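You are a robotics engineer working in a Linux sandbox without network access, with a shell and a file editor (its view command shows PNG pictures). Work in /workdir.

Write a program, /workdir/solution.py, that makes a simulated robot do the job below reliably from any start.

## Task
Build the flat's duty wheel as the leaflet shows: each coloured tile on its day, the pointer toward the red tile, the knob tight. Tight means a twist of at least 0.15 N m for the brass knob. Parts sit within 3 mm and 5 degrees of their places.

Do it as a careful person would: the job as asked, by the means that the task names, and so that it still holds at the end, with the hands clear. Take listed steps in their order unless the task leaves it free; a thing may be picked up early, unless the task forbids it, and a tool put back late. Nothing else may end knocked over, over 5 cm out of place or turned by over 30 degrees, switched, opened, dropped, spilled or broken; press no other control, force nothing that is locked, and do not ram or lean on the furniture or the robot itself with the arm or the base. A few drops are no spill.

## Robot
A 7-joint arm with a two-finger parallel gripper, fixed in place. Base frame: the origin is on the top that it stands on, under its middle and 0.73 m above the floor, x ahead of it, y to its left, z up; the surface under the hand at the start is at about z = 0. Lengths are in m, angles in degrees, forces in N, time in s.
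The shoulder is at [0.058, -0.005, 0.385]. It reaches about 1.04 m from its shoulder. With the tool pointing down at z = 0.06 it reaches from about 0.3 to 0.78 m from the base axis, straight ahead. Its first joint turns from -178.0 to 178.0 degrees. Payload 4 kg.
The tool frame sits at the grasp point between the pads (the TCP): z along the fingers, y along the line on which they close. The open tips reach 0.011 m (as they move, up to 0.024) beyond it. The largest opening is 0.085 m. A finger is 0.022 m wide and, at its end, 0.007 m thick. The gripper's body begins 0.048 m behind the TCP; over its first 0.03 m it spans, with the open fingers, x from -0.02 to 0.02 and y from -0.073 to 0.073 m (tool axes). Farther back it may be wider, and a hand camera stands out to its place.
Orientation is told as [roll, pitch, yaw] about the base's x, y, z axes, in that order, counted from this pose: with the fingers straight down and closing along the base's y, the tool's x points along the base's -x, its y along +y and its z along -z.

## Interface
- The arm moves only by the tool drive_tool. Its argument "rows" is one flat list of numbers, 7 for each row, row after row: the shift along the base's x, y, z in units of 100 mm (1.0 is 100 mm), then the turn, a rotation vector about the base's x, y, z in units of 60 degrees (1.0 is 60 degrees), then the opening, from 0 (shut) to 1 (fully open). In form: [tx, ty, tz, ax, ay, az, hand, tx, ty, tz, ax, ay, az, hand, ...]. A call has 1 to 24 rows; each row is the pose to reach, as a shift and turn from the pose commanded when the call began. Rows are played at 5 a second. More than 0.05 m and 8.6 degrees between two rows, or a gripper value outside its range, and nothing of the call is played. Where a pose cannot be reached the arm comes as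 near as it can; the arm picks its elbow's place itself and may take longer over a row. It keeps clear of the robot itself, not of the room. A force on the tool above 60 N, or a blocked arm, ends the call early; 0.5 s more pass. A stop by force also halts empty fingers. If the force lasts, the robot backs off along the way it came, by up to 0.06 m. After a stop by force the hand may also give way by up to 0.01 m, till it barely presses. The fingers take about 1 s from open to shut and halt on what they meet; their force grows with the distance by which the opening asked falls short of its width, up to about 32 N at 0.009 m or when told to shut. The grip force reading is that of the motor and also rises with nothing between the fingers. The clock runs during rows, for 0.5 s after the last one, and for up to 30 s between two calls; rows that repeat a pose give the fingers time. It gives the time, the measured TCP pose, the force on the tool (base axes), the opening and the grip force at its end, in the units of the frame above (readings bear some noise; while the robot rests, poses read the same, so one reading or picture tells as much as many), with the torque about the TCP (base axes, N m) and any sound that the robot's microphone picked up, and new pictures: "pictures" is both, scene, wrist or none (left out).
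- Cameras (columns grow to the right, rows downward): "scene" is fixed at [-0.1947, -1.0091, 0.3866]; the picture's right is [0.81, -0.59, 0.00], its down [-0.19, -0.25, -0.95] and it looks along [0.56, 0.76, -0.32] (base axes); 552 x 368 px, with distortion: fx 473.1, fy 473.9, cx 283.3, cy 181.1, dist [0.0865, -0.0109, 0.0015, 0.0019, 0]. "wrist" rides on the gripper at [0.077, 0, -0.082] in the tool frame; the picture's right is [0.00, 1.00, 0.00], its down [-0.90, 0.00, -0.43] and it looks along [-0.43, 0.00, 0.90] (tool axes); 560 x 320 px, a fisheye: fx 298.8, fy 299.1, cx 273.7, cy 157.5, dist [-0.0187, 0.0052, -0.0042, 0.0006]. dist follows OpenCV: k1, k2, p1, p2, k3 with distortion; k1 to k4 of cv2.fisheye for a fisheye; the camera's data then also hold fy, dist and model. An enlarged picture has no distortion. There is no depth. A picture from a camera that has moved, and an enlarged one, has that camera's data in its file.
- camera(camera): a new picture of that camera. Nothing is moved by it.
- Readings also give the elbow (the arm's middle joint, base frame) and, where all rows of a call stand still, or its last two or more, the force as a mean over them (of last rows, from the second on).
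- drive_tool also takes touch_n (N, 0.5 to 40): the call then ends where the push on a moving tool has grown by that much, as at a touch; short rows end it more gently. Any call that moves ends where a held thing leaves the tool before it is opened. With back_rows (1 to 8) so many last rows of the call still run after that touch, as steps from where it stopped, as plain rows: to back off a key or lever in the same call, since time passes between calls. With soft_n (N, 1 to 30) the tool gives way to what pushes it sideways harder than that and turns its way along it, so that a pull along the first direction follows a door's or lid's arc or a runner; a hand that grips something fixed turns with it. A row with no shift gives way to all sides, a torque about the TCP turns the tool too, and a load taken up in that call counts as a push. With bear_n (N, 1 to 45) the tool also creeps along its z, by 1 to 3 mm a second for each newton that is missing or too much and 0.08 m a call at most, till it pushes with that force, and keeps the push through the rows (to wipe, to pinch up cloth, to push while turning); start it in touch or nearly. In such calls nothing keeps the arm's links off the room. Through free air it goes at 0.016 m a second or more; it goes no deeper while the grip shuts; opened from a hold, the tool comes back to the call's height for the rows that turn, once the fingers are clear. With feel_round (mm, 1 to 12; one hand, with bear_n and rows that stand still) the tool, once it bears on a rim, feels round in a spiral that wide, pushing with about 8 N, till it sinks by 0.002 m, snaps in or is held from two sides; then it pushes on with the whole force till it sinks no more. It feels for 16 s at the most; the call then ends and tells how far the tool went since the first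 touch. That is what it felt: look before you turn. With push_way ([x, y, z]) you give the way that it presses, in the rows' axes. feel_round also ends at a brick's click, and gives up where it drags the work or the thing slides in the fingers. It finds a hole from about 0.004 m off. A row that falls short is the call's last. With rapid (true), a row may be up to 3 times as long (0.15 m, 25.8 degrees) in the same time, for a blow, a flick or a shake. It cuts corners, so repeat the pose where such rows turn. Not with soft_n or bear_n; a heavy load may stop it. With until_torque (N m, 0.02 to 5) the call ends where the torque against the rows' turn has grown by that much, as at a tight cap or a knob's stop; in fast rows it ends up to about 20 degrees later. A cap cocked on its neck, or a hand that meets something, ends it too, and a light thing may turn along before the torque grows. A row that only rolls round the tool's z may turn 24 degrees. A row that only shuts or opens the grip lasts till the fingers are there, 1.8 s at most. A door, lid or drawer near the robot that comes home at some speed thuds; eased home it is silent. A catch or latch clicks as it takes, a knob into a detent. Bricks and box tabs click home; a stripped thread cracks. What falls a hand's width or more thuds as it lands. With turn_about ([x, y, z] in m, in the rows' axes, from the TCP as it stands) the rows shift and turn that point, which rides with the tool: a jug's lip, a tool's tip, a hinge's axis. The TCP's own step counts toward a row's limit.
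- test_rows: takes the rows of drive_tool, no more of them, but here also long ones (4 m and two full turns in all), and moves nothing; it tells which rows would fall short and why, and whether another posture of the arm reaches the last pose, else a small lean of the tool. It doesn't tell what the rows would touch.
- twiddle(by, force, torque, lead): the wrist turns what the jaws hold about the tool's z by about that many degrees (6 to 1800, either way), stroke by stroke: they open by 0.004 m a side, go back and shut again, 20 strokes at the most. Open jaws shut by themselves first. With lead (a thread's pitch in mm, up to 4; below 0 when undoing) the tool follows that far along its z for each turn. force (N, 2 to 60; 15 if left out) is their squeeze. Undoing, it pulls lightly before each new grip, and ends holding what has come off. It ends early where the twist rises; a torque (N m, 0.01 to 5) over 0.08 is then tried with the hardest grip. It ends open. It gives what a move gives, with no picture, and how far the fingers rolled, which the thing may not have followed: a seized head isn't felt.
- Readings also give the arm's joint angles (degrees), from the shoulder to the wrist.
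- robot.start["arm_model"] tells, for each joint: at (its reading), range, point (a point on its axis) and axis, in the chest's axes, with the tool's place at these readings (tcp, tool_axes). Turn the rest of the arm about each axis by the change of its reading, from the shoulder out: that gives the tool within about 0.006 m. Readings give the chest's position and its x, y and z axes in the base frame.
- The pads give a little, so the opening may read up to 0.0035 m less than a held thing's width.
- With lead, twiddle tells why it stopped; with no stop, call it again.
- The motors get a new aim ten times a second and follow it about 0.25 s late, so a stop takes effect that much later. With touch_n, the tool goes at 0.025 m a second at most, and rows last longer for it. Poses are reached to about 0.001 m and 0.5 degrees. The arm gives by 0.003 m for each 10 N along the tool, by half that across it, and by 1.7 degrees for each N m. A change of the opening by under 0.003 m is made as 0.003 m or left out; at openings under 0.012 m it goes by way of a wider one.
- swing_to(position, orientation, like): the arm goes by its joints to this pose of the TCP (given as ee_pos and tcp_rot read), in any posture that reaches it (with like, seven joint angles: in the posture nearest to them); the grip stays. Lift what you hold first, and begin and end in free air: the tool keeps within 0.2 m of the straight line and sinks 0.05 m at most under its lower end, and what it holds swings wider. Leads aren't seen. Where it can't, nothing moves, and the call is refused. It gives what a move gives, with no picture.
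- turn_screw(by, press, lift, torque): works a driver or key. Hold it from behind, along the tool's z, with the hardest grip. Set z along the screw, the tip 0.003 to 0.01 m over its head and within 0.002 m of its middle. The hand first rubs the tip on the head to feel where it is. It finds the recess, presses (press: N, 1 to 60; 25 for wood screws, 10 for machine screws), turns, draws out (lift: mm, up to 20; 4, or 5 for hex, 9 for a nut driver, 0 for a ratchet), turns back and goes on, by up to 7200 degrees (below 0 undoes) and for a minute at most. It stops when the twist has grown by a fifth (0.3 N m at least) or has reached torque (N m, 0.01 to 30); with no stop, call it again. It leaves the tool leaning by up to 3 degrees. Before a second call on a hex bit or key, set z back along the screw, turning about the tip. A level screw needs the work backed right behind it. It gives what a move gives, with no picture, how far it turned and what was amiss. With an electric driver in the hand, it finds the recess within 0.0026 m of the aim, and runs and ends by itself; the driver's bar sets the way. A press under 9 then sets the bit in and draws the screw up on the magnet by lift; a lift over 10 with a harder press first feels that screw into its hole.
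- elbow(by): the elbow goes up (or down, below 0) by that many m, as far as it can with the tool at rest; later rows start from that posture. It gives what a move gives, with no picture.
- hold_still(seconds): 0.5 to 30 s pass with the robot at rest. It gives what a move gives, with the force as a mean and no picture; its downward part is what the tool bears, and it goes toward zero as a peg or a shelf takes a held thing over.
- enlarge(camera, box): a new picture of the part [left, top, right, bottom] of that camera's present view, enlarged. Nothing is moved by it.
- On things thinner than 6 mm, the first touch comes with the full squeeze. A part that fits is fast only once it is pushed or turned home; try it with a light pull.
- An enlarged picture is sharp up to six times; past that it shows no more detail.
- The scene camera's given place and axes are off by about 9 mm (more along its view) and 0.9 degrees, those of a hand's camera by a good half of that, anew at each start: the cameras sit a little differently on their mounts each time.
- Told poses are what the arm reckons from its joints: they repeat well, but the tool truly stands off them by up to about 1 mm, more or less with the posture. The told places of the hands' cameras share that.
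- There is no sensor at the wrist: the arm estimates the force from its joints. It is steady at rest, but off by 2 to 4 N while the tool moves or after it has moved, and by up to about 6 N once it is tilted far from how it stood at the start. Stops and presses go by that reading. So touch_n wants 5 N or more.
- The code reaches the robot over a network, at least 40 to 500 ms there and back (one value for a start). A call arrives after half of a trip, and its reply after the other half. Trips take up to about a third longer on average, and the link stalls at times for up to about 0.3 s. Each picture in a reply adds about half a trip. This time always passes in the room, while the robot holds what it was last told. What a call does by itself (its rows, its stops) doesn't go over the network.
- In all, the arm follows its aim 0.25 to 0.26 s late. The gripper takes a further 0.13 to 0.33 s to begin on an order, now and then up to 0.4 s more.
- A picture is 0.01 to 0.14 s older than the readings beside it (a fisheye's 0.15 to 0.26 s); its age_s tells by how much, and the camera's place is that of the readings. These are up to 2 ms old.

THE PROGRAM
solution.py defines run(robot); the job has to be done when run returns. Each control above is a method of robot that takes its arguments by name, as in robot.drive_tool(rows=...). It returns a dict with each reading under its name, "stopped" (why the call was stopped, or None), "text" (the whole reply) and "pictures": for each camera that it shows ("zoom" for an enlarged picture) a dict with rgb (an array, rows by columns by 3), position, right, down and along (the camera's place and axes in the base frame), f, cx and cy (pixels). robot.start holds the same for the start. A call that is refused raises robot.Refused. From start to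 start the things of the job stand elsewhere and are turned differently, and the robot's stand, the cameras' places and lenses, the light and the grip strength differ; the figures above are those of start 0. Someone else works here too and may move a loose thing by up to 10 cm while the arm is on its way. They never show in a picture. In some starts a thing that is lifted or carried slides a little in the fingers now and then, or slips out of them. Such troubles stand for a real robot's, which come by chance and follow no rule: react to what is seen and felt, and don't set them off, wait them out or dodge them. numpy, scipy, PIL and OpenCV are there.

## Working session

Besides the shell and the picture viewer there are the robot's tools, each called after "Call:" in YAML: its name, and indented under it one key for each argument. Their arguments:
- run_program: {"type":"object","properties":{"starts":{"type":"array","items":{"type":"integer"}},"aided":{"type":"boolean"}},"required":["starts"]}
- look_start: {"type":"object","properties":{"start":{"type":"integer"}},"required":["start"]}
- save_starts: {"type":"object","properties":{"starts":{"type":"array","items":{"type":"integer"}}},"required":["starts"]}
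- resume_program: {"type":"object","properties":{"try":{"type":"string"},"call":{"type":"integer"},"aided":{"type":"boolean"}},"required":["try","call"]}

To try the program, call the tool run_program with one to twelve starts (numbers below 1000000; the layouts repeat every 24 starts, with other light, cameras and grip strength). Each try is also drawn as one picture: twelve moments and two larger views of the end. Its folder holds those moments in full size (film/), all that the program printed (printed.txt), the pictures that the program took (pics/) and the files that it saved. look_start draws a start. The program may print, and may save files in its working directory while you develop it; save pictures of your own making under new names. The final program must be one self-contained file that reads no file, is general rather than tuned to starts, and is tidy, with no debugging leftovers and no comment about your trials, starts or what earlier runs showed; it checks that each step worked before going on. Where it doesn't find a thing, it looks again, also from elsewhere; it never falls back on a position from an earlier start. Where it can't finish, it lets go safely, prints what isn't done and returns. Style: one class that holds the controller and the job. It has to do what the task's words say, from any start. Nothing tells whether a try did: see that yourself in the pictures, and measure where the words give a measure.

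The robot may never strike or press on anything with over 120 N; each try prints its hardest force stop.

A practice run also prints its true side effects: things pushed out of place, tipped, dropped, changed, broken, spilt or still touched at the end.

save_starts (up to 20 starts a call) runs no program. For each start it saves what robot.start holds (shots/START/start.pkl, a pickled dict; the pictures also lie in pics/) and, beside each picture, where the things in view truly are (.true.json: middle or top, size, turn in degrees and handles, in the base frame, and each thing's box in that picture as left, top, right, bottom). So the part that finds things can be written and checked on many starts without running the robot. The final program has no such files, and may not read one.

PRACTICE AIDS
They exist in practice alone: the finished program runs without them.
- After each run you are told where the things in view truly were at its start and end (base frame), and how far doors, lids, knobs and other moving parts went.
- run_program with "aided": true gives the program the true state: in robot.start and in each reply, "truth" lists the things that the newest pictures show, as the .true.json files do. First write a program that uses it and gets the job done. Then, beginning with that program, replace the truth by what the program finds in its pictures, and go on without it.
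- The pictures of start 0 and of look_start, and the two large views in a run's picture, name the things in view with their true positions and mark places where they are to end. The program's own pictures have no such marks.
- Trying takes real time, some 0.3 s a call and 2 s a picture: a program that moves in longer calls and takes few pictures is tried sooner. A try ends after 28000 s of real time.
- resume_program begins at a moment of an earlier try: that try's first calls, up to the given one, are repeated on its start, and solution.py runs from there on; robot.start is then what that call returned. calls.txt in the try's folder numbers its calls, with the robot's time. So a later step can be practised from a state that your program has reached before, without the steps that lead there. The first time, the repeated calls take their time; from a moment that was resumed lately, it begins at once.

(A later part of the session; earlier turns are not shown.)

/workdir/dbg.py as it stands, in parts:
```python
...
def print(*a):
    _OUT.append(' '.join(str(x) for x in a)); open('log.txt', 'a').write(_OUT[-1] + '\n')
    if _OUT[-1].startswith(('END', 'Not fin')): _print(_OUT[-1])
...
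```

Call:
run_program:
  starts: [100,101,102,103,104,105,106,107,108,109,110,111]

```text
start 100: the program ran to its end; ended at 635 s after 217 calls; force stops 0; side effects: none; picture: runs/035_start100/film.png
truly, at the start (base frame, m): red duty tile middle [0.38, -0.475, 0.016], turned -82.0 degrees; blue duty tile middle [0.302, 0.155, 0.014], turned 168.0 degrees; white duty tile middle [0.362, -0.664, 0.016], turned -176.0 degrees; green duty tile middle [0.4, -0.081, 0.016], turned -153.0 degrees; orange duty tile middle [0.475, 0.062, 0.014], turned -19.0 degrees; purple duty tile middle [0.285, -0.475, 0.016], turned -99.0 degrees; yellow duty tile middle [0.285, -0.075, 0.016], turned -87.0 degrees; wooden collar middle [0.12, -0.251, 0.014], turned -59.0 degrees; black pointer middle [0.195, -0.592, 0.023], turned -180.0 degrees; brass knob middle [0.185, 0.035, 0.021], turned -90.0 degrees; duty wheel base middle [0.309, -0.275, 0.037], turned -90.0 degrees; grey craft mat middle [0.295, -0.275, 0.009], turned -90.0 degrees
truly, at the end (base frame, m): red duty tile middle [0.365, -0.276, 0.034], turned -90.0 degrees; blue duty tile middle [0.338, -0.33, 0.034], turned -142.0 degrees; white duty tile middle [0.279, -0.343, 0.034], turned 167.0 degrees; green duty tile middle [0.232, -0.306, 0.034], turned 116.0 degrees; orange duty tile middle [0.232, -0.245, 0.034], turned 64.0 degrees; purple duty tile middle [0.28, -0.208, 0.034], turned 13.0 degrees; yellow duty tile middle [0.338, -0.221, 0.034], turned -38.0 degrees; wooden collar middle [0.295, -0.276, 0.035], turned -108.0 degrees; black pointer middle [0.312, -0.275, 0.049], turned -90.0 degrees; brass knob middle [0.295, -0.275, 0.067], turned -153.0 degrees; duty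 wheel base middle [0.309, -0.275, 0.037], turned -90.0 degrees; grey craft mat middle [0.295, -0.275, 0.009], turned -90.0 degrees; duty wheel leaflet middle [0.597, -0.247, 0.133], turned -93.0 degrees

start 101: the program ran to its end; ended at 650 s after 249 calls; force stops 0; side effects: none; picture: runs/035_start101/film.png
truly, at the start (base frame, m): red duty tile middle [0.38, -0.525, 0.016], turned -82.0 degrees; blue duty tile middle [0.295, 0.091, 0.016], turned 119.0 degrees; white duty tile middle [0.281, -0.654, 0.016], turned 138.0 degrees; green duty tile middle [0.38, -0.125, 0.016], turned -76.0 degrees; orange duty tile middle [0.476, 0.015, 0.013], turned -48.0 degrees; purple duty tile middle [0.285, -0.525, 0.016], turned -99.0 degrees; yellow duty tile middle [0.285, -0.125, 0.016], turned -87.0 degrees; wooden collar middle [0.185, -0.125, 0.017], turned -90.0 degrees; black pointer middle [0.195, -0.642, 0.023], turned -180.0 degrees; brass knob middle [0.185, -0.015, 0.021], turned -90.0 degrees; duty wheel base middle [0.309, -0.325, 0.037], turned -90.0 degrees; grey craft mat middle [0.295, -0.325, 0.009], turned -90.0 degrees
truly, at the end (base frame, m): red duty tile middle [0.366, -0.326, 0.034], turned -92.0 degrees; blue duty tile middle [0.337, -0.38, 0.034], turned -144.0 degrees; white duty tile middle [0.278, -0.391, 0.034], turned 165.0 degrees; green duty tile middle [0.232, -0.351, 0.034], turned 113.0 degrees; orange duty tile middle [0.234, -0.291, 0.034], turned 62.0 degrees; purple duty tile middle [0.283, -0.255, 0.034], turned 11.0 degrees; yellow duty tile middle [0.341, -0.271, 0.034], turned -41.0 degrees; wooden collar middle [0.296, -0.324, 0.035], turned -99.0 degrees; black pointer middle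 [0.313, -0.324, 0.049], turned -92.0 degrees; brass knob middle [0.296, -0.323, 0.067], turned -2.0 degrees; duty wheel base middle [0.309, -0.324, 0.037], turned -92.0 degrees; grey craft mat middle [0.295, -0.325, 0.009], turned -90.0 degrees; duty wheel leaflet middle [0.628, -0.316, 0.133], turned -76.0 degrees

start 102: the program ran to its end; ended at 610 s after 191 calls; force stops 0; side effects: none; picture: runs/035_start102/film.png
truly, at the start (base frame, m): red duty tile middle [0.41, -0.491, 0.016], turned -37.0 degrees; blue duty tile middle [0.316, 0.146, 0.016], turned -172.0 degrees; white duty tile middle [0.344, -0.598, 0.016], turned 72.0 degrees; green duty tile middle [0.418, -0.068, 0.016], turned -144.0 degrees; orange duty tile middle [0.385, 0.039, 0.016], turned -133.0 degrees; purple duty tile middle [0.285, -0.475, 0.016], turned -99.0 degrees; yellow duty tile middle [0.285, -0.075, 0.016], turned -87.0 degrees; wooden collar middle [0.122, -0.305, 0.015], turned -28.0 degrees; black pointer middle [0.195, -0.592, 0.023], turned -180.0 degrees; brass knob middle [0.185, 0.035, 0.021], turned -90.0 degrees; duty wheel leaflet middle [0.633, -0.346, 0.133], turned -77.0 degrees
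truly, at the end (base frame, m): red duty tile middle [0.365, -0.277, 0.034], turned -91.0 degrees; blue duty tile middle [0.337, -0.33, 0.034], turned -142.0 degrees; white duty tile middle [0.278, -0.343, 0.034], turned 166.0 degrees; green duty tile middle [0.232, -0.305, 0.034], turned 115.0 degrees; orange duty tile middle [0.233, -0.245, 0.034], turned 63.0 degrees; purple duty tile middle [0.28, -0.207, 0.034], turned 13.0 degrees; yellow duty tile middle [0.339, -0.222, 0.034], turned -39.0 degrees; wooden collar middle [0.295, -0.275, 0.035], turned -78.0 degrees; black pointer middle [0.312, -0.276, 0.049], turned -91.0 degrees; brass knob middle [0.295, -0.275, 0.067], turned -150.0 degrees; duty wheel base middle [0.308, -0.275, 0.037], turned -91.0 degrees; grey craft mat middle [0.295, -0.275, 0.009], turned -90.0 degrees; duty wheel leaflet middle [0.633, -0.346, 0.133], turned -77.0 degrees
truly, parts that move: pizza box lid flap turns from 90 (shut) to 0 (open) degrees: 0 at the start, 0 to 0 on the way, 0 at the end

start 103: the program ran to its end; ended at 690 s after 236 calls; force stops 0; side effects: none; picture: runs/035_start103/film.png
truly, at the start (base frame, m): red duty tile middle [0.38, -0.525, 0.016], turned -82.0 degrees; blue duty tile middle [0.306, 0.067, 0.016], turned -14.0 degrees; white duty tile middle [0.446, -0.675, 0.016], turned -99.0 degrees; green duty tile middle [0.449, -0.121, 0.016], turned 115.0 degrees; orange duty tile middle [0.434, 0.077, 0.016], turned 149.0 degrees; purple duty tile middle [0.285, -0.525, 0.016], turned -99.0 degrees; yellow duty tile middle [0.304, -0.119, 0.016], turned 23.0 degrees; wooden collar middle [0.126, -0.408, 0.016], turned 128.0 degrees; black pointer middle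 [0.195, -0.642, 0.023], turned -180.0 degrees; brass knob middle [0.185, -0.015, 0.021], turned -90.0 degrees; duty wheel leaflet middle [0.627, -0.316, 0.133], turned -93.0 degrees; duty wheel base middle [0.309, -0.325, 0.037], turned -90.0 degrees; grey craft mat middle [0.295, -0.325, 0.009], turned -90.0 degrees
truly, at the end (base frame, m): red duty tile middle [0.365, -0.325, 0.034], turned -90.0 degrees; blue duty tile middle [0.339, -0.38, 0.034], turned -142.0 degrees; white duty tile middle [0.28, -0.393, 0.034], turned 167.0 degrees; green duty tile middle [0.232, -0.355, 0.034], turned 116.0 degrees; orange duty tile middle [0.232, -0.295, 0.034], turned 64.0 degrees; purple duty tile middle [0.28, -0.257, 0.034], turned 13.0 degrees; yellow duty tile middle [0.339, -0.271, 0.034], turned -39.0 degrees; wooden collar middle [0.295, -0.325, 0.035], turned 110.0 degrees; black pointer middle [0.312, -0.326, 0.049], turned -91.0 degrees; brass knob middle [0.295, -0.325, 0.067], turned -142.0 degrees; duty wheel base middle [0.309, -0.325, 0.037], turned -90.0 degrees; grey craft mat middle [0.295, -0.325, 0.009], turned -90.0 degrees; duty wheel leaflet middle [0.627, -0.316, 0.133], turned -93.0 degrees

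start 104: the program ran to its end; ended at 648 s after 249 calls; force stops 0; side effects: none; picture: runs/035_start104/film.png
truly, at the start (base frame, m): red duty tile middle [0.411, -0.515, 0.016], turned 137.0 degrees; blue duty tile middle [0.288, -0.016, 0.016], turned -40.0 degrees; white duty tile middle [0.418, -0.627, 0.016], turned -83.0 degrees; green duty tile middle [0.38, -0.125, 0.016], turned -76.0 degrees; orange duty tile middle [0.423, 0.059, 0.016], turned -27.0 degrees; purple duty tile middle [0.285, -0.525, 0.016], turned -99.0 degrees; yellow duty tile middle [0.285, -0.125, 0.016], turned -87.0 degrees; wooden collar middle [0.067, -0.325, 0.009], turned 113.0 degrees; black pointer middle [0.195, -0.642, 0.023], turned -180.0 degrees; brass knob middle [0.185, -0.015, 0.021], turned -90.0 degrees; duty wheel base middle [0.309, -0.325, 0.037], turned -90.0 degrees; grey craft mat middle [0.295, -0.325, 0.009], turned -90.0 degrees; duty wheel leaflet middle [0.611, -0.34, 0.133], turned -89.0 degrees
truly, at the end (base frame, m): red duty tile middle [0.364, -0.327, 0.034], turned -90.0 degrees; blue duty tile middle [0.338, -0.381, 0.034], turned -141.0 degrees; white duty tile middle [0.28, -0.394, 0.034], turned 167.0 degrees; green duty tile middle [0.232, -0.357, 0.034], turned 116.0 degrees; orange duty tile middle [0.232, -0.296, 0.034], turned 65.0 degrees; purple duty tile middle [0.28, -0.258, 0.034], turned 13.0 degrees; yellow duty tile middle [0.339, -0.272, 0.034], turned -39.0 degrees; wooden collar middle [0.295, -0.326, 0.035], turned 153.0 degrees; black pointer middle [0.313, -0.326, 0.049], turned -90.0 degrees; brass knob middle [0.295, -0.326, 0.067], turned -134.0 degrees; duty wheel base middle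 [0.308, -0.326, 0.037], turned -90.0 degrees; grey craft mat middle [0.295, -0.325, 0.009], turned -90.0 degrees; duty wheel leaflet middle [0.611, -0.34, 0.133], turned -89.0 degrees

start 105: the program ran to its end; ended at 726 s after 229 calls; force stops 0; side effects: none; picture: runs/035_start105/film.png
truly, at the start (base frame, m): red duty tile middle [0.681, -0.077, 0.016], turned -79.0 degrees; blue duty tile middle [0.243, 0.195, 0.016], turned 148.0 degrees; white duty tile middle [0.653, -0.254, 0.016], turned 151.0 degrees; green duty tile middle [0.426, 0.206, 0.016], turned -134.0 degrees; orange duty tile middle [0.291, 0.322, 0.016], turned 37.0 degrees; purple duty tile middle [0.573, -0.17, 0.016], turned -54.0 degrees; yellow duty tile middle [0.327, 0.137, 0.016], turned -149.0 degrees; wooden collar middle [0.368, -0.181, 0.017], turned 3.0 degrees; black pointer middle [0.592, -0.316, 0.023], turned -135.0 degrees; brass knob middle [0.141, 0.12, 0.021], turned -45.0 degrees; duty wheel base middle [0.448, -0.012, 0.037], turned -45.0 degrees; grey craft mat middle [0.438, -0.021, 0.009], turned -45.0 degrees
truly, at the end (base frame, m): red duty tile middle [0.49, 0.026, 0.034], turned -47.0 degrees; blue duty tile middle [0.507, -0.032, 0.034], turned -99.0 degrees; white duty tile middle [0.472, -0.082, 0.034], turned -151.0 degrees; green duty tile middle [0.412, -0.086, 0.034], turned 158.0 degrees; orange duty tile middle [0.371, -0.041, 0.034], turned 107.0 degrees; purple duty tile middle [0.38, 0.019, 0.034], turned 55.0 degrees; yellow duty tile middle [0.433, 0.049, 0.034], turned 4.0 degrees; wooden collar middle [0.438, -0.021, 0.035], turned 26.0 degrees; black pointer middle [0.451, -0.01, 0.049], turned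 -48.0 degrees; brass knob middle [0.438, -0.021, 0.067], turned -54.0 degrees; duty wheel base middle [0.448, -0.012, 0.037], turned -48.0 degrees; grey craft mat middle [0.438, -0.021, 0.009], turned -45.0 degrees; duty wheel leaflet middle [0.682, 0.225, 0.133], turned -39.0 degrees

start 106: the program ran to its end; ended at 612 s after 204 calls; force stops 0; side effects: none; picture: runs/035_start106/film.png
truly, at the start (base frame, m): red duty tile middle [0.366, -0.535, 0.016], turned 90.0 degrees; blue duty tile middle [0.307, 0.044, 0.016], turned 161.0 degrees; white duty tile middle [0.142, -0.685, 0.016], turned -88.0 degrees; green duty tile middle [0.424, -0.129, 0.016], turned -3.0 degrees; orange duty tile middle [0.407, 0.074, 0.016], turned -91.0 degrees; purple duty tile middle [0.285, -0.525, 0.016], turned -99.0 degrees; yellow duty tile middle [0.285, -0.125, 0.016], turned -87.0 degrees; wooden collar middle [0.185, -0.125, 0.017], turned -90.0 degrees; black pointer middle [0.195, -0.642, 0.023], turned -180.0 degrees; brass knob middle [0.185, -0.015, 0.021], turned -90.0 degrees; duty wheel leaflet middle [0.617, -0.391, 0.133], turned -82.0 degrees; duty wheel base middle [0.309, -0.325, 0.037], turned -90.0 degrees; grey craft mat middle [0.295, -0.325, 0.009], turned -90.0 degrees
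truly, at the end (base frame, m): red duty tile middle [0.366, -0.33, 0.034], turned -95.0 degrees; blue duty tile middle [0.335, -0.383, 0.034], turned -146.0 degrees; white duty tile middle [0.275, -0.391, 0.034], turned 162.0 degrees; green duty tile middle [0.231, -0.349, 0.034], turned 111.0 degrees; orange duty tile middle [0.236, -0.289, 0.034], turned 59.0 degrees; purple duty tile middle [0.286, -0.255, 0.034], turned 8.0 degrees; yellow duty tile middle [0.344, -0.274, 0.034], turned -43.0 degrees; wooden collar middle [0.296, -0.324, 0.035], turned -99.0 degrees; black pointer middle [0.313, -0.326, 0.049], turned -96.0 degrees; brass knob middle [0.296, -0.325, 0.067], turned -132.0 degrees; duty wheel base middle [0.31, -0.326, 0.037], turned -95.0 degrees; grey craft mat middle [0.295, -0.325, 0.009], turned -90.0 degrees; duty wheel leaflet middle [0.617, -0.391, 0.133], turned -82.0 degrees

start 107: the program ran to its end; ended at 618 s after 216 calls; force stops 0; side effects: none; picture: runs/035_start107/film.png
truly, at the start (base frame, m): red duty tile middle [0.364, -0.526, 0.016], turned 98.0 degrees; blue duty tile middle [0.289, 0.104, 0.014], turned 114.0 degrees; white duty tile middle [0.318, -0.685, 0.016], turned 10.0 degrees; green duty tile middle [0.38, -0.125, 0.016], turned -76.0 degrees; orange duty tile middle [0.455, 0.04, 0.016], turned -161.0 degrees; purple duty tile middle [0.285, -0.525, 0.016], turned -99.0 degrees; yellow duty tile middle [0.286, -0.145, 0.016], turned -104.0 degrees; wooden collar middle [0.185, -0.125, 0.017], turned -90.0 degrees; black pointer middle [0.195, -0.642, 0.023], turned -180.0 degrees; brass knob middle [0.185, -0.015, 0.021], turned -90.0 degrees; duty wheel base middle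 [0.309, -0.325, 0.037], turned -90.0 degrees; grey craft mat middle [0.295, -0.325, 0.009], turned -90.0 degrees
truly, at the end (base frame, m): red duty tile middle [0.364, -0.326, 0.034], turned -91.0 degrees; blue duty tile middle [0.337, -0.379, 0.034], turned -142.0 degrees; white duty tile middle [0.278, -0.392, 0.034], turned 166.0 degrees; green duty tile middle [0.231, -0.353, 0.034], turned 115.0 degrees; orange duty tile middle [0.232, -0.293, 0.034], turned 63.0 degrees; purple duty tile middle [0.28, -0.256, 0.034], turned 12.0 degrees; yellow duty tile middle [0.339, -0.27, 0.034], turned -40.0 degrees; wooden collar middle [0.294, -0.324, 0.035], turned -96.0 degrees; black pointer middle [0.311, -0.324, 0.049], turned -91.0 degrees; brass knob middle [0.294, -0.324, 0.067], turned -142.0 degrees; duty wheel base middle [0.308, -0.324, 0.037], turned -91.0 degrees; grey craft mat middle [0.295, -0.325, 0.009], turned -90.0 degrees; duty wheel leaflet middle [0.613, -0.306, 0.133], turned -93.0 degrees
truly, parts that move: pizza box lid flap turns from 90 (shut) to 0 (open) degrees: 0 at the start, 0 to 0 on the way, 0 at the end

start 108: the program ran to its end; ended at 613 s after 205 calls; force stops 0; side effects: none; picture: runs/035_start108/film.png
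truly, at the start (base frame, m): red duty tile middle [0.437, -0.476, 0.016], turned 167.0 degrees; blue duty tile middle [0.375, 0.107, 0.016], turned -89.0 degrees; white duty tile middle [0.333, -0.652, 0.016], turned 66.0 degrees; green duty tile middle [0.391, -0.096, 0.016], turned 84.0 degrees; orange duty tile middle [0.452, 0.087, 0.016], turned -96.0 degrees; purple duty tile middle [0.285, -0.475, 0.016], turned -99.0 degrees; yellow duty tile middle [0.285, -0.075, 0.016], turned -87.0 degrees; wooden collar middle [0.185, -0.075, 0.017], turned -90.0 degrees; black pointer middle [0.195, -0.592, 0.023], turned -180.0 degrees; brass knob middle [0.185, 0.035, 0.021], turned -90.0 degrees; duty wheel leaflet middle [0.635, -0.218, 0.133], turned -96.0 degrees; duty wheel base middle [0.309, -0.275, 0.037], turned -90.0 degrees; grey craft mat middle [0.295, -0.275, 0.009], turned -90.0 degrees
truly, at the end (base frame, m): red duty tile middle [0.363, -0.292, 0.034], turned -105.0 degrees; blue duty tile middle [0.323, -0.338, 0.034], turned -157.0 degrees; white duty tile middle [0.262, -0.335, 0.034], turned 152.0 degrees; green duty tile middle [0.227, -0.286, 0.034], turned 100.0 degrees; orange duty tile middle [0.242, -0.228, 0.034], turned 49.0 degrees; purple duty tile middle [0.298, -0.204, 0.034], turned -2.0 degrees; yellow duty tile middle [0.352, -0.232, 0.034], turned -54.0 degrees; wooden collar middle [0.295, -0.274, 0.035], turned -126.0 degrees; black pointer middle [0.312, -0.278, 0.049], turned -106.0 degrees; brass knob middle [0.295, -0.274, 0.067], turned -173.0 degrees; duty wheel base middle [0.308, -0.277, 0.037], turned -105.0 degrees; grey craft mat middle [0.295, -0.275, 0.009], turned -90.0 degrees; duty wheel leaflet middle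 [0.635, -0.218, 0.133], turned -96.0 degrees

start 109: the program ran to its end; ended at 593 s after 204 calls; force stops 0; side effects: none; picture: runs/035_start109/film.png
truly, at the start (base frame, m): red duty tile middle [0.418, -0.523, 0.016], turned 141.0 degrees; blue duty tile middle [0.285, 0.005, 0.016], turned -102.0 degrees; white duty tile middle [0.452, -0.622, 0.016], turned -25.0 degrees; green duty tile middle [0.431, -0.138, 0.016], turned 17.0 degrees; orange duty tile middle [0.472, 0.041, 0.013], turned 147.0 degrees; purple duty tile middle [0.285, -0.525, 0.016], turned -99.0 degrees; yellow duty tile middle [0.289, -0.148, 0.016], turned 100.0 degrees; wooden collar middle [0.185, -0.125, 0.017], turned -90.0 degrees; black pointer middle [0.195, -0.642, 0.023], turned -180.0 degrees; brass knob middle [0.185, -0.015, 0.021], turned -90.0 degrees; duty wheel base middle [0.309, -0.325, 0.037], turned -90.0 degrees; grey craft mat middle [0.295, -0.325, 0.009], turned -90.0 degrees; duty wheel leaflet middle [0.634, -0.342, 0.133], turned -85.0 degrees
truly, at the end (base frame, m): red duty tile middle [0.368, -0.328, 0.034], turned -92.0 degrees; blue duty tile middle [0.34, -0.382, 0.034], turned -143.0 degrees; white duty tile middle [0.281, -0.393, 0.034], turned 166.0 degrees; green duty tile middle [0.234, -0.354, 0.034], turned 114.0 degrees; orange duty tile middle [0.236, -0.294, 0.034], turned 62.0 degrees; purple duty tile middle [0.284, -0.258, 0.034], turned 11.0 degrees; yellow duty tile middle [0.343, -0.272, 0.034], turned -40.0 degrees; wooden collar middle [0.298, -0.325, 0.035], turned -97.0 degrees; black pointer middle [0.315, -0.327, 0.049], turned -92.0 degrees; brass knob middle [0.298, -0.326, 0.067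], turned -142.0 degrees; duty wheel base middle [0.312, -0.326, 0.037], turned -92.0 degrees; grey craft mat middle [0.295, -0.325, 0.009], turned -90.0 degrees; duty wheel leaflet middle [0.634, -0.342, 0.133], turned -85.0 degrees

start 110: the program ran to its end; ended at 759 s after 251 calls; force stops 0; side effects: none; picture: runs/035_start110/film.png
truly, at the start (base frame, m): red duty tile middle [0.441, -0.53, 0.016], turned -117.0 degrees; blue duty tile middle [0.285, 0.005, 0.016], turned -102.0 degrees; white duty tile middle [0.301, -0.696, 0.016], turned 82.0 degrees; green duty tile middle [0.464, -0.144, 0.015], turned -87.0 degrees; orange duty tile middle [0.373, 0.047, 0.016], turned 89.0 degrees; purple duty tile middle [0.285, -0.525, 0.016], turned -99.0 degrees; yellow duty tile middle [0.285, -0.125, 0.016], turned -87.0 degrees; wooden collar middle [0.185, -0.125, 0.017], turned -90.0 degrees; black pointer middle [0.195, -0.642, 0.023], turned -180.0 degrees; brass knob middle [0.185, -0.015, 0.021], turned -90.0 degrees; duty wheel leaflet middle [0.63, -0.261, 0.133], turned -82.0 degrees; duty wheel base middle [0.309, -0.325, 0.037], turned -90.0 degrees; grey craft mat middle [0.295, -0.325, 0.009], turned -90.0 degrees
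truly, at the end (base frame, m): red duty tile middle [0.34, -0.229, 0.033], turned -103.0 degrees; blue duty tile middle [0.301, -0.275, 0.033], turned -155.0 degrees; white duty tile middle [0.241, -0.274, 0.033], turned 154.0 degrees; green duty tile middle [0.204, -0.227, 0.033], turned 102.0 degrees; orange duty tile middle [0.218, -0.168, 0.033], turned 51.0 degrees; purple duty tile middle [0.273, -0.142, 0.033], turned -1.0 degrees; yellow duty tile middle [0.327, -0.169, 0.033], turned -52.0 degrees; wooden collar middle [0.272, -0.212, 0.035], turned -91.0 degrees; black pointer middle [0.288, -0.216, 0.049], turned -103.0 degrees; brass knob middle [0.272, -0.212, 0.067], turned -2.0 degrees; duty wheel base middle [0.285, -0.215, 0.036], turned -104.0 degrees; grey craft mat middle [0.295, -0.325, 0.009], turned -90.0 degrees; duty wheel leaflet middle [0.63, -0.261, 0.133], turned -82.0 degrees

start 111: the program ran to its end; ended at 681 s after 251 calls; force stops 0; side effects: none; picture: runs/035_start111/film.png
truly, at the start (base frame, m): red duty tile middle [0.423, -0.474, 0.016], turned -43.0 degrees; blue duty tile middle [0.314, 0.145, 0.016], turned -105.0 degrees; white duty tile middle [0.331, -0.65, 0.016], turned 18.0 degrees; green duty tile middle [0.414, -0.099, 0.016], turned 93.0 degrees; orange duty tile middle [0.451, 0.045, 0.016], turned -176.0 degrees; purple duty tile middle [0.285, -0.475, 0.016], turned -99.0 degrees; yellow duty tile middle [0.285, -0.075, 0.016], turned -87.0 degrees; wooden collar middle [0.132, -0.289, 0.017], turned 153.0 degrees; black pointer middle [0.195, -0.592, 0.023], turned 180.0 degrees; brass knob middle [0.185, 0.035, 0.021], turned -90.0 degrees; duty wheel leaflet middle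 [0.632, -0.271, 0.133], turned -77.0 degrees; duty wheel base middle [0.309, -0.275, 0.037], turned -90.0 degrees; grey craft mat middle [0.295, -0.275, 0.009], turned -90.0 degrees
truly, at the end (base frame, m): red duty tile middle [0.366, -0.274, 0.034], turned -91.0 degrees; blue duty tile middle [0.34, -0.328, 0.034], turned -142.0 degrees; white duty tile middle [0.281, -0.342, 0.034], turned 167.0 degrees; green duty tile middle [0.234, -0.304, 0.034], turned 115.0 degrees; orange duty tile middle [0.234, -0.243, 0.034], turned 64.0 degrees; purple duty tile middle [0.281, -0.206, 0.034], turned 12.0 degrees; yellow duty tile middle [0.34, -0.22, 0.034], turned -39.0 degrees; wooden collar middle [0.296, -0.274, 0.035], turned 116.0 degrees; black pointer middle [0.314, -0.273, 0.049], turned -90.0 degrees; brass knob middle [0.297, -0.274, 0.067], turned -83.0 degrees; duty wheel base middle [0.31, -0.274, 0.037], turned -90.0 degrees; grey craft mat middle [0.295, -0.275, 0.009], turned -90.0 degrees; duty wheel leaflet middle [0.632, -0.271, 0.133], turned -77.0 degrees
```

```bash
cd /workdir; cp solution.py solution_v5.py; for s in 108 106 105 110 101; do echo "== $s"; grep -A40 -m1 twiddle runs/035_start$s/calls.txt | awk '{printf "%s:%s:%s ",$1,$2,$4}'; echo; cat runs/035_start$s/printed.txt; done; cat > solution.py <<'E'
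def run(robot):
    def truth():
        T = {t['name'][-4:]: t['yaw'] for t in robot.camera(camera="scene")['truth']}
        return T.get('knob'), T.get('base'), T.get('nter')
    print(robot.start['tcp_rot'], robot.start['fingers rolled'], robot.start['stopped'], truth())
    for by in (720, 30, 30, 30):
        r = robot.twiddle(by=by, force=15, torque=.25, lead=1.25)
        print(f"r{r['fingers rolled']:.0f} s{r['strokes']} y{r['tcp_rot'][2]:.1f} {r['stopped']} {r['clock']}", truth())
E
```

```text
== 108
190:404.1:twiddle 191:466.2:twiddle 192:529.8:twiddle 193:563.2:twiddle 194:575.7:twiddle 195:588.1:twiddle 196:600.5:twiddle 197:601.8:drive_tool 198:603.4:drive_tool 199:603.6:enlarge 200:606.0:drive_tool 201:606.2:camera 202:608.2:drive_tool 203:608.4:enlarge 204:609.9:enlarge 205:612.6:drive_tool 
== 106
194:431.2:twiddle 195:493.3:twiddle 196:555.4:twiddle 197:568.3:twiddle 198:581.1:twiddle 199:593.6:twiddle 200:606.4:twiddle 201:608.0:drive_tool 202:609.8:drive_tool 203:610.1:enlarge 204:611.9:drive_tool 
== 105
219:534.3:twiddle 220:597.0:twiddle 221:660.0:twiddle 222:673.7:twiddle 223:694.2:twiddle 224:707.2:twiddle 225:719.8:twiddle 226:721.6:drive_tool 227:723.6:drive_tool 228:724.1:enlarge 229:726.1:drive_tool 
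== 110
241:561.0:twiddle 242:622.8:twiddle 243:685.0:twiddle 244:714.2:twiddle 245:727.2:twiddle 246:739.6:twiddle 247:752.5:twiddle 248:754.3:drive_tool 249:756.2:drive_tool 250:756.6:enlarge 251:758.5:drive_tool 
== 101
239:455.8:twiddle 240:517.1:twiddle 241:578.4:twiddle 242:608.0:twiddle 243:620.4:twiddle 244:633.0:twiddle 245:645.5:twiddle 246:646.9:drive_tool 247:648.5:drive_tool 248:648.6:enlarge 249:650.0:drive_tool 
```

View /workdir/runs/035_start108/film.png

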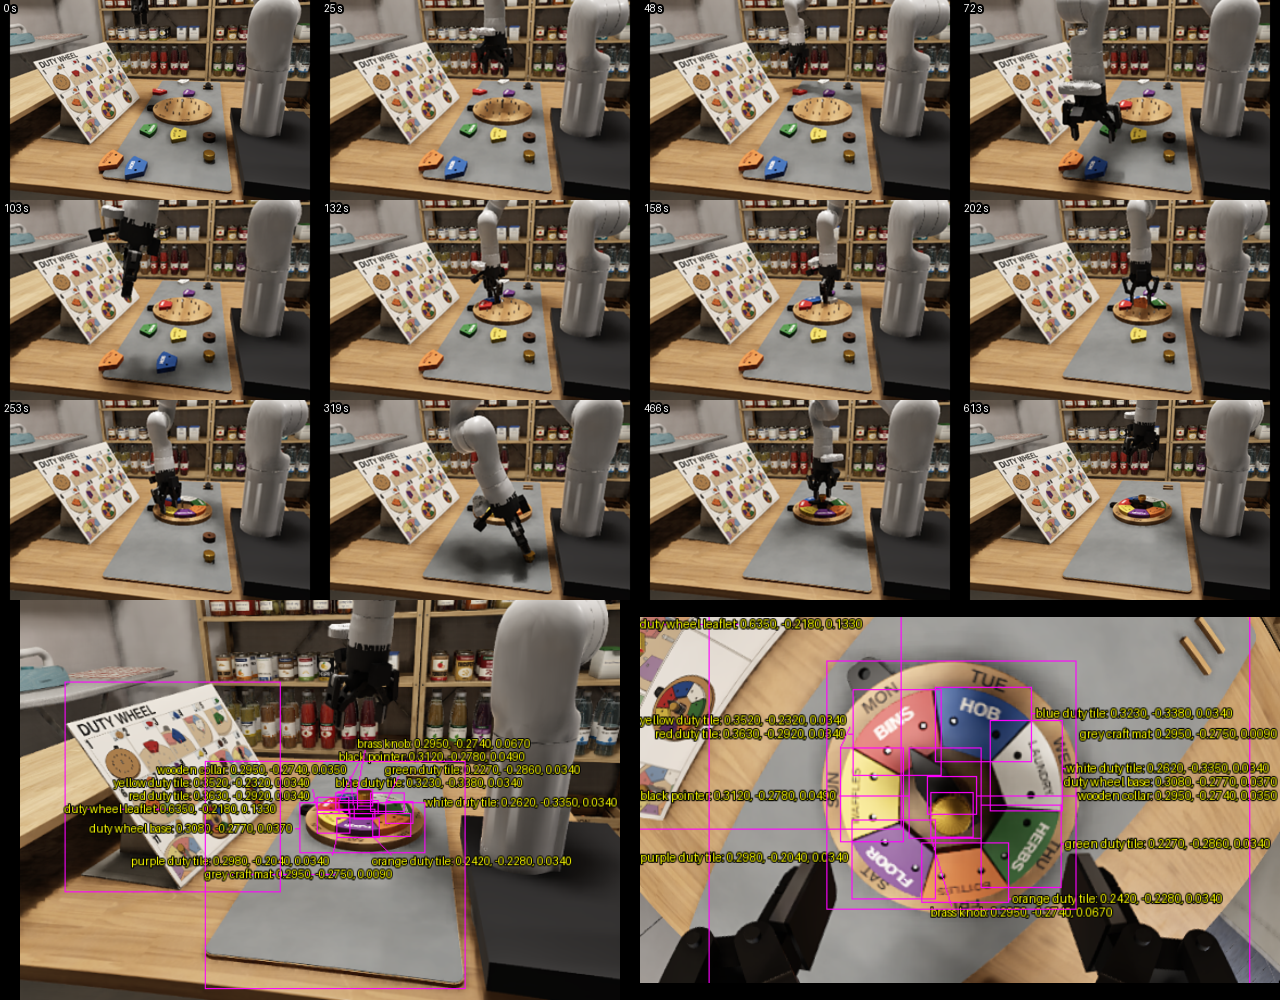

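Call:
resume_program:
  try: "035_start108"
  call: 192
  aided: true

```text
start 108: the program ran to its end; ended at 589 s after 9 calls; force stops 0; side effects: none; picture: runs/036_start108/film.png
truly, at the start (base frame, m): red duty tile middle [0.437, -0.476, 0.016], turned 167.0 degrees; blue duty tile middle [0.375, 0.107, 0.016], turned -89.0 degrees; white duty tile middle [0.333, -0.652, 0.016], turned 66.0 degrees; green duty tile middle [0.391, -0.096, 0.016], turned 84.0 degrees; orange duty tile middle [0.452, 0.087, 0.016], turned -96.0 degrees; purple duty tile middle [0.285, -0.475, 0.016], turned -99.0 degrees; yellow duty tile middle [0.285, -0.075, 0.016], turned -87.0 degrees; wooden collar middle [0.185, -0.075, 0.017], turned -90.0 degrees; black pointer middle [0.195, -0.592, 0.023], turned -180.0 degrees; brass knob middle [0.185, 0.035, 0.021], turned -90.0 degrees; duty wheel leaflet middle [0.635, -0.218, 0.133], turned -96.0 degrees; duty wheel base middle [0.309, -0.275, 0.037], turned -90.0 degrees; grey craft mat middle [0.295, -0.275, 0.009], turned -90.0 degrees
truly, at the end (base frame, m): red duty tile middle [0.364, -0.275, 0.034], turned -90.0 degrees; blue duty tile middle [0.338, -0.329, 0.034], turned -142.0 degrees; white duty tile middle [0.278, -0.342, 0.034], turned 166.0 degrees; green duty tile middle [0.232, -0.304, 0.034], turned 115.0 degrees; orange duty tile middle [0.232, -0.243, 0.034], turned 64.0 degrees; purple duty tile middle [0.28, -0.206, 0.034], turned 12.0 degrees; yellow duty tile middle [0.339, -0.22, 0.034], turned -39.0 degrees; wooden collar middle [0.295, -0.275, 0.035], turned -111.0 degrees; black pointer middle [0.312, -0.274, 0.049], turned -91.0 degrees; brass knob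 middle [0.295, -0.274, 0.067], turned -145.0 degrees; duty wheel base middle [0.308, -0.274, 0.037], turned -91.0 degrees; grey craft mat middle [0.295, -0.275, 0.009], turned -90.0 degrees; duty wheel leaflet middle [0.635, -0.218, 0.133], turned -96.0 degrees
[0.6, 0.7, -50.6] 720.0 None (-141.0, -90.0, -90.0)
r11 s2 y-60.4 the twist at the wrist rose to the torque asked for 542.6 (-145.0, -90.0, -90.0)
r7 s2 y-72.7 the twist at the wrist rose to the torque asked for 556.2 (-148.0, -91.0, -91.0)
r0 s2 y-27.9 the twist at the wrist rose to the torque asked for 575.8 (-147.0, -91.0, -91.0)
r1 s2 y-30.5 the twist at the wrist rose to the torque asked for 588.5 (-145.0, -91.0, -91.0)
```

```bash
cd /workdir; cat > solution.py <<'E'
def run(robot):
    def truth():
        T = {t['name'][-4:]: t['yaw'] for t in robot.camera(camera="scene")['truth']}
        return T.get('knob'), T.get('base')
    def roll(a, hand=0.0, n=3):
        k = int(abs(a) // 6) + 1
        rows = [[0,0,0,0,0,-a * min(1, (i + 1) / k) / 60, hand] for i in range(k + n - 1)]
        return robot.drive_tool(rows=[x for r in rows for x in r])
    print(truth(), robot.start['tcp_rot'], robot.start['torque'])
    for rep in range(2):
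        r = roll(0); print('grip', r['opening'], r['grasp_force'], r['torque'], r['contact_force'], truth())
        r = roll(-12 if rep == 0 else -36); print('back', r['opening'], r['torque'], truth())
        out = []
        for i in range(12):
            r = roll(3); k, b = truth()
            out.append(f"h{r['tcp_rot'][2]:.0f} k{k:.0f} b{b:.0f} T{r['torque'][2]:.2f} o{r['opening']*1e3:.1f}")
        print(' | '.join(out))
        r = roll(0, .55); print('open', r['torque'], truth())
E
```

```text
(no output)
```

Call:
resume_program:
  try: "035_start108"
  call: 192
  aided: true

```text
start 108: the program ran to its end; ended at 579 s after 61 calls; force stops 0; side effects: none; picture: runs/037_start108/film.png
truly, at the start (base frame, m): red duty tile middle [0.437, -0.476, 0.016], turned 167.0 degrees; blue duty tile middle [0.375, 0.107, 0.016], turned -89.0 degrees; white duty tile middle [0.333, -0.652, 0.016], turned 66.0 degrees; green duty tile middle [0.391, -0.096, 0.016], turned 84.0 degrees; orange duty tile middle [0.452, 0.087, 0.016], turned -96.0 degrees; purple duty tile middle [0.285, -0.475, 0.016], turned -99.0 degrees; yellow duty tile middle [0.285, -0.075, 0.016], turned -87.0 degrees; wooden collar middle [0.185, -0.075, 0.017], turned -90.0 degrees; black pointer middle [0.195, -0.592, 0.023], turned -180.0 degrees; brass knob middle [0.185, 0.035, 0.021], turned -90.0 degrees; duty wheel leaflet middle [0.635, -0.218, 0.133], turned -96.0 degrees; duty wheel base middle [0.309, -0.275, 0.037], turned -90.0 degrees; grey craft mat middle [0.295, -0.275, 0.009], turned -90.0 degrees
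truly, at the end (base frame, m): red duty tile middle [0.36, -0.301, 0.034], turned -112.0 degrees; blue duty tile middle [0.315, -0.341, 0.034], turned -163.0 degrees; white duty tile middle [0.255, -0.332, 0.034], turned 145.0 degrees; green duty tile middle [0.226, -0.28, 0.034], turned 94.0 degrees; orange duty tile middle [0.248, -0.223, 0.034], turned 43.0 degrees; purple duty tile middle [0.306, -0.206, 0.034], turned -9.0 degrees; yellow duty tile middle [0.356, -0.24, 0.034], turned -61.0 degrees; wooden collar middle [0.295, -0.275, 0.035], turned -132.0 degrees; black pointer middle [0.311, -0.281, 0.049], turned -112.0 degrees; brass knob middle [0.295, -0.275, 0.067], turned -164.0 degrees; duty wheel base middle [0.308, -0.28, 0.037], turned -112.0 degrees; grey craft mat middle [0.295, -0.275, 0.009], turned -90.0 degrees; duty wheel leaflet middle [0.635, -0.218, 0.133], turned -96.0 degrees
(-141.0, -90.0) [0.6, 0.7, -50.6] [-0.01, -0.08, 0.11]
grip 0.032 38.0 [0.24, -0.37, 0.16] [-1.6, 0.1, -1.8] (-141.0, -90.0)
back 0.032 [0.08, -0.16, 0.01] (-129.0, -90.0)
h-42 k-132 b-90 T0.11 o32.0 | h-45 k-135 b-90 T-0.07 o32.0 | h-48 k-138 b-90 T0.06 o32.0 | h-50 k-141 b-90 T-0.04 o32.0 | h-53 k-144 b-91 T-0.02 o32.0 | h-56 k-147 b-93 T0.18 o32.0 | h-60 k-150 b-96 T-0.03 o32.0 | h-62 k-153 b-98 T0.04 o32.0 | h-65 k-155 b-100 T0.10 o32.0 | h-68 k-158 b-102 T0.05 o32.0 | h-71 k-161 b-105 T0.16 o32.0 | h-75 k-164 b-108 T0.09 o32.0
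open [-0.02, 0.03, 0.09] (-164.0, -108.0)
grip 0.032 37.8 [0.02, 0.17, -0.07] [-0.6, 0.2, -0.4] (-164.0, -108.0)
back 0.032 [-0.11, -0.03, -0.01] (-128.0, -107.0)
h-42 k-131 b-107 T0.01 o32.0 | h-44 k-134 b-107 T0.00 o32.0 | h-47 k-137 b-107 T0.03 o32.0 | h-50 k-140 b-107 T-0.04 o32.0 | h-53 k-143 b-108 T0.06 o32.0 | h-56 k-146 b-108 T0.01 o32.0 | h-60 k-149 b-109 T0.00 o32.0 | h-62 k-152 b-109 T-0.04 o32.0 | h-65 k-155 b-109 T0.03 o32.0 | h-68 k-158 b-110 T0.03 o32.0 | h-71 k-161 b-111 T0.13 o32.0 | h-74 k-164 b-112 T-0.06 o32.0
open [0.05, 0.06, 0.01] (-164.0, -112.0)
```

Call:
resume_program:
  try: "023_start85"
  call: 201
  aided: true

```text
start 85: the program ran to its end; ended at 589 s after 61 calls; force stops 0; side effects: none; picture: runs/038_start85/film.png
truly, at the start (base frame, m): red duty tile middle [0.418, -0.523, 0.016], turned 141.0 degrees; blue duty tile middle [0.285, 0.005, 0.016], turned -102.0 degrees; white duty tile middle [0.452, -0.622, 0.016], turned -25.0 degrees; green duty tile middle [0.431, -0.138, 0.016], turned 17.0 degrees; orange duty tile middle [0.472, 0.041, 0.013], turned 147.0 degrees; purple duty tile middle [0.285, -0.525, 0.016], turned -99.0 degrees; yellow duty tile middle [0.289, -0.148, 0.016], turned 100.0 degrees; wooden collar middle [0.185, -0.125, 0.017], turned -90.0 degrees; black pointer middle [0.195, -0.642, 0.023], turned -180.0 degrees; brass knob middle [0.185, -0.015, 0.021], turned -90.0 degrees; duty wheel base middle [0.309, -0.325, 0.037], turned -90.0 degrees; grey craft mat middle [0.295, -0.325, 0.009], turned -90.0 degrees
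truly, at the end (base frame, m): red duty tile middle [0.365, -0.335, 0.034], turned -99.0 degrees; blue duty tile middle [0.33, -0.385, 0.034], turned -151.0 degrees; white duty tile middle [0.27, -0.388, 0.034], turned 158.0 degrees; green duty tile middle [0.229, -0.344, 0.034], turned 107.0 degrees; orange duty tile middle [0.238, -0.284, 0.034], turned 55.0 degrees; purple duty tile middle [0.291, -0.254, 0.034], turned 4.0 degrees; yellow duty tile middle [0.347, -0.277, 0.034], turned -48.0 degrees; wooden collar middle [0.296, -0.324, 0.035], turned -109.0 degrees; black pointer middle [0.313, -0.325, 0.049], turned -92.0 degrees; brass knob middle [0.296, -0.324, 0.067], turned -147.0 degrees; duty wheel base middle [0.309, -0.326, 0.037], turned -99.0 degrees; grey craft mat middle [0.295, -0.325, 0.009], turned -90.0 degrees; duty wheel leaflet middle [0.634, -0.342, 0.133], turned -85.0 degrees
(-127.0, -90.0) [0.1, 0.4, -51.9] [0.09, 0.5, -0.03]
grip 0.0308 25.7 [0.29, 0.37, -0.16] [3.9, -1.6, 1.9] (-127.0, -90.0)
back 0.0308 [-0.45, 0.48, -0.05] (-115.0, -90.0)
h-43 k-118 b-90 T-0.03 o30.8 | h-46 k-121 b-90 T0.00 o30.8 | h-49 k-124 b-90 T-0.07 o30.8 | h-52 k-126 b-90 T0.09 o30.8 | h-55 k-130 b-90 T0.16 o30.8 | h-58 k-132 b-90 T0.32 o30.8 | h-60 k-135 b-90 T0.13 o30.8 | h-63 k-137 b-90 T0.40 o30.8 | h-66 k-139 b-90 T0.49 o31.2 | h-69 k-140 b-90 T0.60 o31.2 | h-72 k-142 b-92 T0.46 o31.2 | h-76 k-145 b-95 T0.26 o31.6
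open [-0.11, 0.25, 0.11] (-145.0, -95.0)
grip 0.0316 25.9 [-0.15, 0.33, 0.22] [2.3, 0.0, 2.9] (-145.0, -95.0)
back 0.0308 [0.08, 0.5, 0.22] (-116.0, -95.0)
h-42 k-119 b-95 T0.21 o30.8 | h-46 k-122 b-95 T0.09 o30.8 | h-49 k-125 b-95 T0.16 o30.8 | h-52 k-128 b-95 T0.17 o30.8 | h-55 k-131 b-95 T0.13 o30.8 | h-58 k-134 b-95 T-0.09 o30.8 | h-60 k-136 b-95 T0.35 o30.8 | h-63 k-139 b-95 T0.36 o30.8 | h-66 k-141 b-95 T0.32 o30.8 | h-69 k-143 b-95 T0.42 o31.2 | h-72 k-145 b-97 T0.60 o31.2 | h-75 k-147 b-99 T0.30 o31.2
open [-0.15, 0.1, 0.08] (-147.0, -99.0)
```

```bash
cd /workdir; cat > solution.py <<'E'
def run(robot):
    def truth():
        T = {t['name'][-4:]: t['yaw'] for t in robot.camera(camera="scene")['truth']}
        return T.get('knob'), T.get('base'), T.get('nter')
    def roll(a, hand=0.0, n=2, dz=0.0, **o):
        k = int(abs(a) // 6) + 1
        rows = [[0,0,dz/100 * min(1, (i + 1) / k),0,0,-a * min(1, (i + 1) / k) / 60, hand] for i in range(k + n - 1)]
        return robot.drive_tool(rows=[x for r in rows for x in r], **o)
    for rep in range(3):
        r = roll(0); print('grip', r['opening'], r['grasp_force'], r['ee_pos'][2], r['contact_force'])
        o = dict(bear_n=10) if rep == 2 else {}
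        if rep < 2: r = roll(0, dz=-3); print('down', r['ee_pos'][2], r['contact_force'])
        r = roll(-12 if rep == 0 else -30, **o); print('back', r['ee_pos'][2], r['contact_force'], truth())
        out = []
        for i in range(15):
            r = roll(2 if rep else 1.7, **o)
            s = f"T{r['torque'][2]:.2f} F{r['contact_force'][2]:.0f}"
            if i % 3 == 2: k, b, p = truth(); s += f" [h{r['tcp_rot'][2]:.0f} k{k:.0f} b{b:.0f} z{r['ee_pos'][2]*1e3:.1f}]"
            out.append(s)
        print(' '.join(out))
        if rep < 2: roll(0, dz=3)
        r = roll(0, .55); print('open', r['ee_pos'][2], r['contact_force'], truth())
E
```

```text
(no output)
```

Call:
resume_program:
  try: "035_start108"
  call: 192
  aided: true

```text
start 108: the program ran to its end; ended at 601 s after 79 calls; force stops 0; side effects: none; picture: runs/039_start108/film.png
truly, at the start (base frame, m): red duty tile middle [0.437, -0.476, 0.016], turned 167.0 degrees; blue duty tile middle [0.375, 0.107, 0.016], turned -89.0 degrees; white duty tile middle [0.333, -0.652, 0.016], turned 66.0 degrees; green duty tile middle [0.391, -0.096, 0.016], turned 84.0 degrees; orange duty tile middle [0.452, 0.087, 0.016], turned -96.0 degrees; purple duty tile middle [0.285, -0.475, 0.016], turned -99.0 degrees; yellow duty tile middle [0.285, -0.075, 0.016], turned -87.0 degrees; wooden collar middle [0.185, -0.075, 0.017], turned -90.0 degrees; black pointer middle [0.195, -0.592, 0.023], turned -180.0 degrees; brass knob middle [0.185, 0.035, 0.021], turned -90.0 degrees; duty wheel leaflet middle [0.635, -0.218, 0.133], turned -96.0 degrees; duty wheel base middle [0.309, -0.275, 0.037], turned -90.0 degrees; grey craft mat middle [0.295, -0.275,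 0.009], turned -90.0 degrees
truly, at the end (base frame, m): red duty tile middle [0.365, -0.275, 0.034], turned -90.0 degrees; blue duty tile middle [0.339, -0.329, 0.034], turned -142.0 degrees; white duty tile middle [0.28, -0.343, 0.034], turned 167.0 degrees; green duty tile middle [0.233, -0.305, 0.034], turned 116.0 degrees; orange duty tile middle [0.232, -0.244, 0.034], turned 64.0 degrees; purple duty tile middle [0.28, -0.207, 0.034], turned 13.0 degrees; yellow duty tile middle [0.339, -0.22, 0.034], turned -39.0 degrees; wooden collar middle [0.296, -0.275, 0.035], turned -111.0 degrees; black pointer middle [0.313, -0.275, 0.049], turned -91.0 degrees; brass knob middle [0.295, -0.275, 0.067], turned -141.0 degrees; duty wheel base middle [0.309, -0.275, 0.037], turned -90.0 degrees; grey craft mat middle [0.295, -0.275, 0.009], turned -90.0 degrees; duty wheel leaflet middle [0.635, -0.218, 0.133], turned -96.0 degrees
grip 0.032 38.0 0.0871 [-1.6, 0.7, -1.6]
down 0.087 [-2.1, 1.6, 5.7]
back 0.087 [-1.6, 1.5, 7.3] (-129.0, -90.0, -90.0)
T-0.08 F7 T0.07 F7 T-0.02 F7 [h-43 k-134 b-90 z87.0] T0.06 F7 T-0.01 F6 T0.12 F7 [h-48 k-139 b-90 z86.9] T0.11 F7 T0.18 F8 T-0.09 F7 [h-54 k-144 b-90 z86.8] T0.13 F8 T0.31 F5 T0.32 F4 [h-58 k-148 b-90 z86.7] T0.34 F3 T0.34 F3 T0.23 F2 [h-64 k-149 b-90 z85.9]
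open 0.0873 [0.0, 0.7, -0.5] (-149.0, -90.0, -90.0)
grip 0.0316 37.9 0.0873 [-0.2, 0.4, -0.7]
down 0.0873 [-0.8, 1.6, 7.3]
back 0.0873 [-2.6, 1.3, 7.1] (-119.0, -90.0, -90.0)
T-0.03 F7 T-0.02 F6 T0.12 F6 [h-40 k-125 b-90 z87.2] T-0.08 F5 T-0.02 F6 T-0.04 F6 [h-46 k-131 b-90 z87.2] T0.04 F6 T-0.07 F6 T0.14 F8 [h-52 k-137 b-90 z87.1] T0.12 F8 T0.15 F7 T0.15 F7 [h-58 k-142 b-90 z87.0] T0.25 F3 T0.20 F4 T0.11 F4 [h-64 k-145 b-90 z86.3]
open 0.0872 [-0.4, 0.8, -1.4] (-145.0, -90.0, -91.0)
grip 0.0316 38.4 0.0872 [-1.2, 0.8, -1.0]
back 0.0872 [-2.3, 3.1, 10.7] (-115.0, -90.0, -91.0)
T0.05 F10 T-0.01 F9 T0.02 F10 [h-40 k-121 b-90 z87.2] T0.04 F9 T0.09 F10 T-0.03 F10 [h-46 k-127 b-90 z87.1] T0.01 F9 T0.00 F9 T0.06 F9 [h-52 k-132 b-90 z87.1] T-0.04 F10 T0.00 F10 T0.09 F9 [h-58 k-138 b-90 z87.0] T0.17 F12 T0.14 F10 T0.11 F8 [h-64 k-141 b-90 z86.7]
open 0.0868 [-0.3, 0.6, -1.6] (-141.0, -90.0, -91.0)
```

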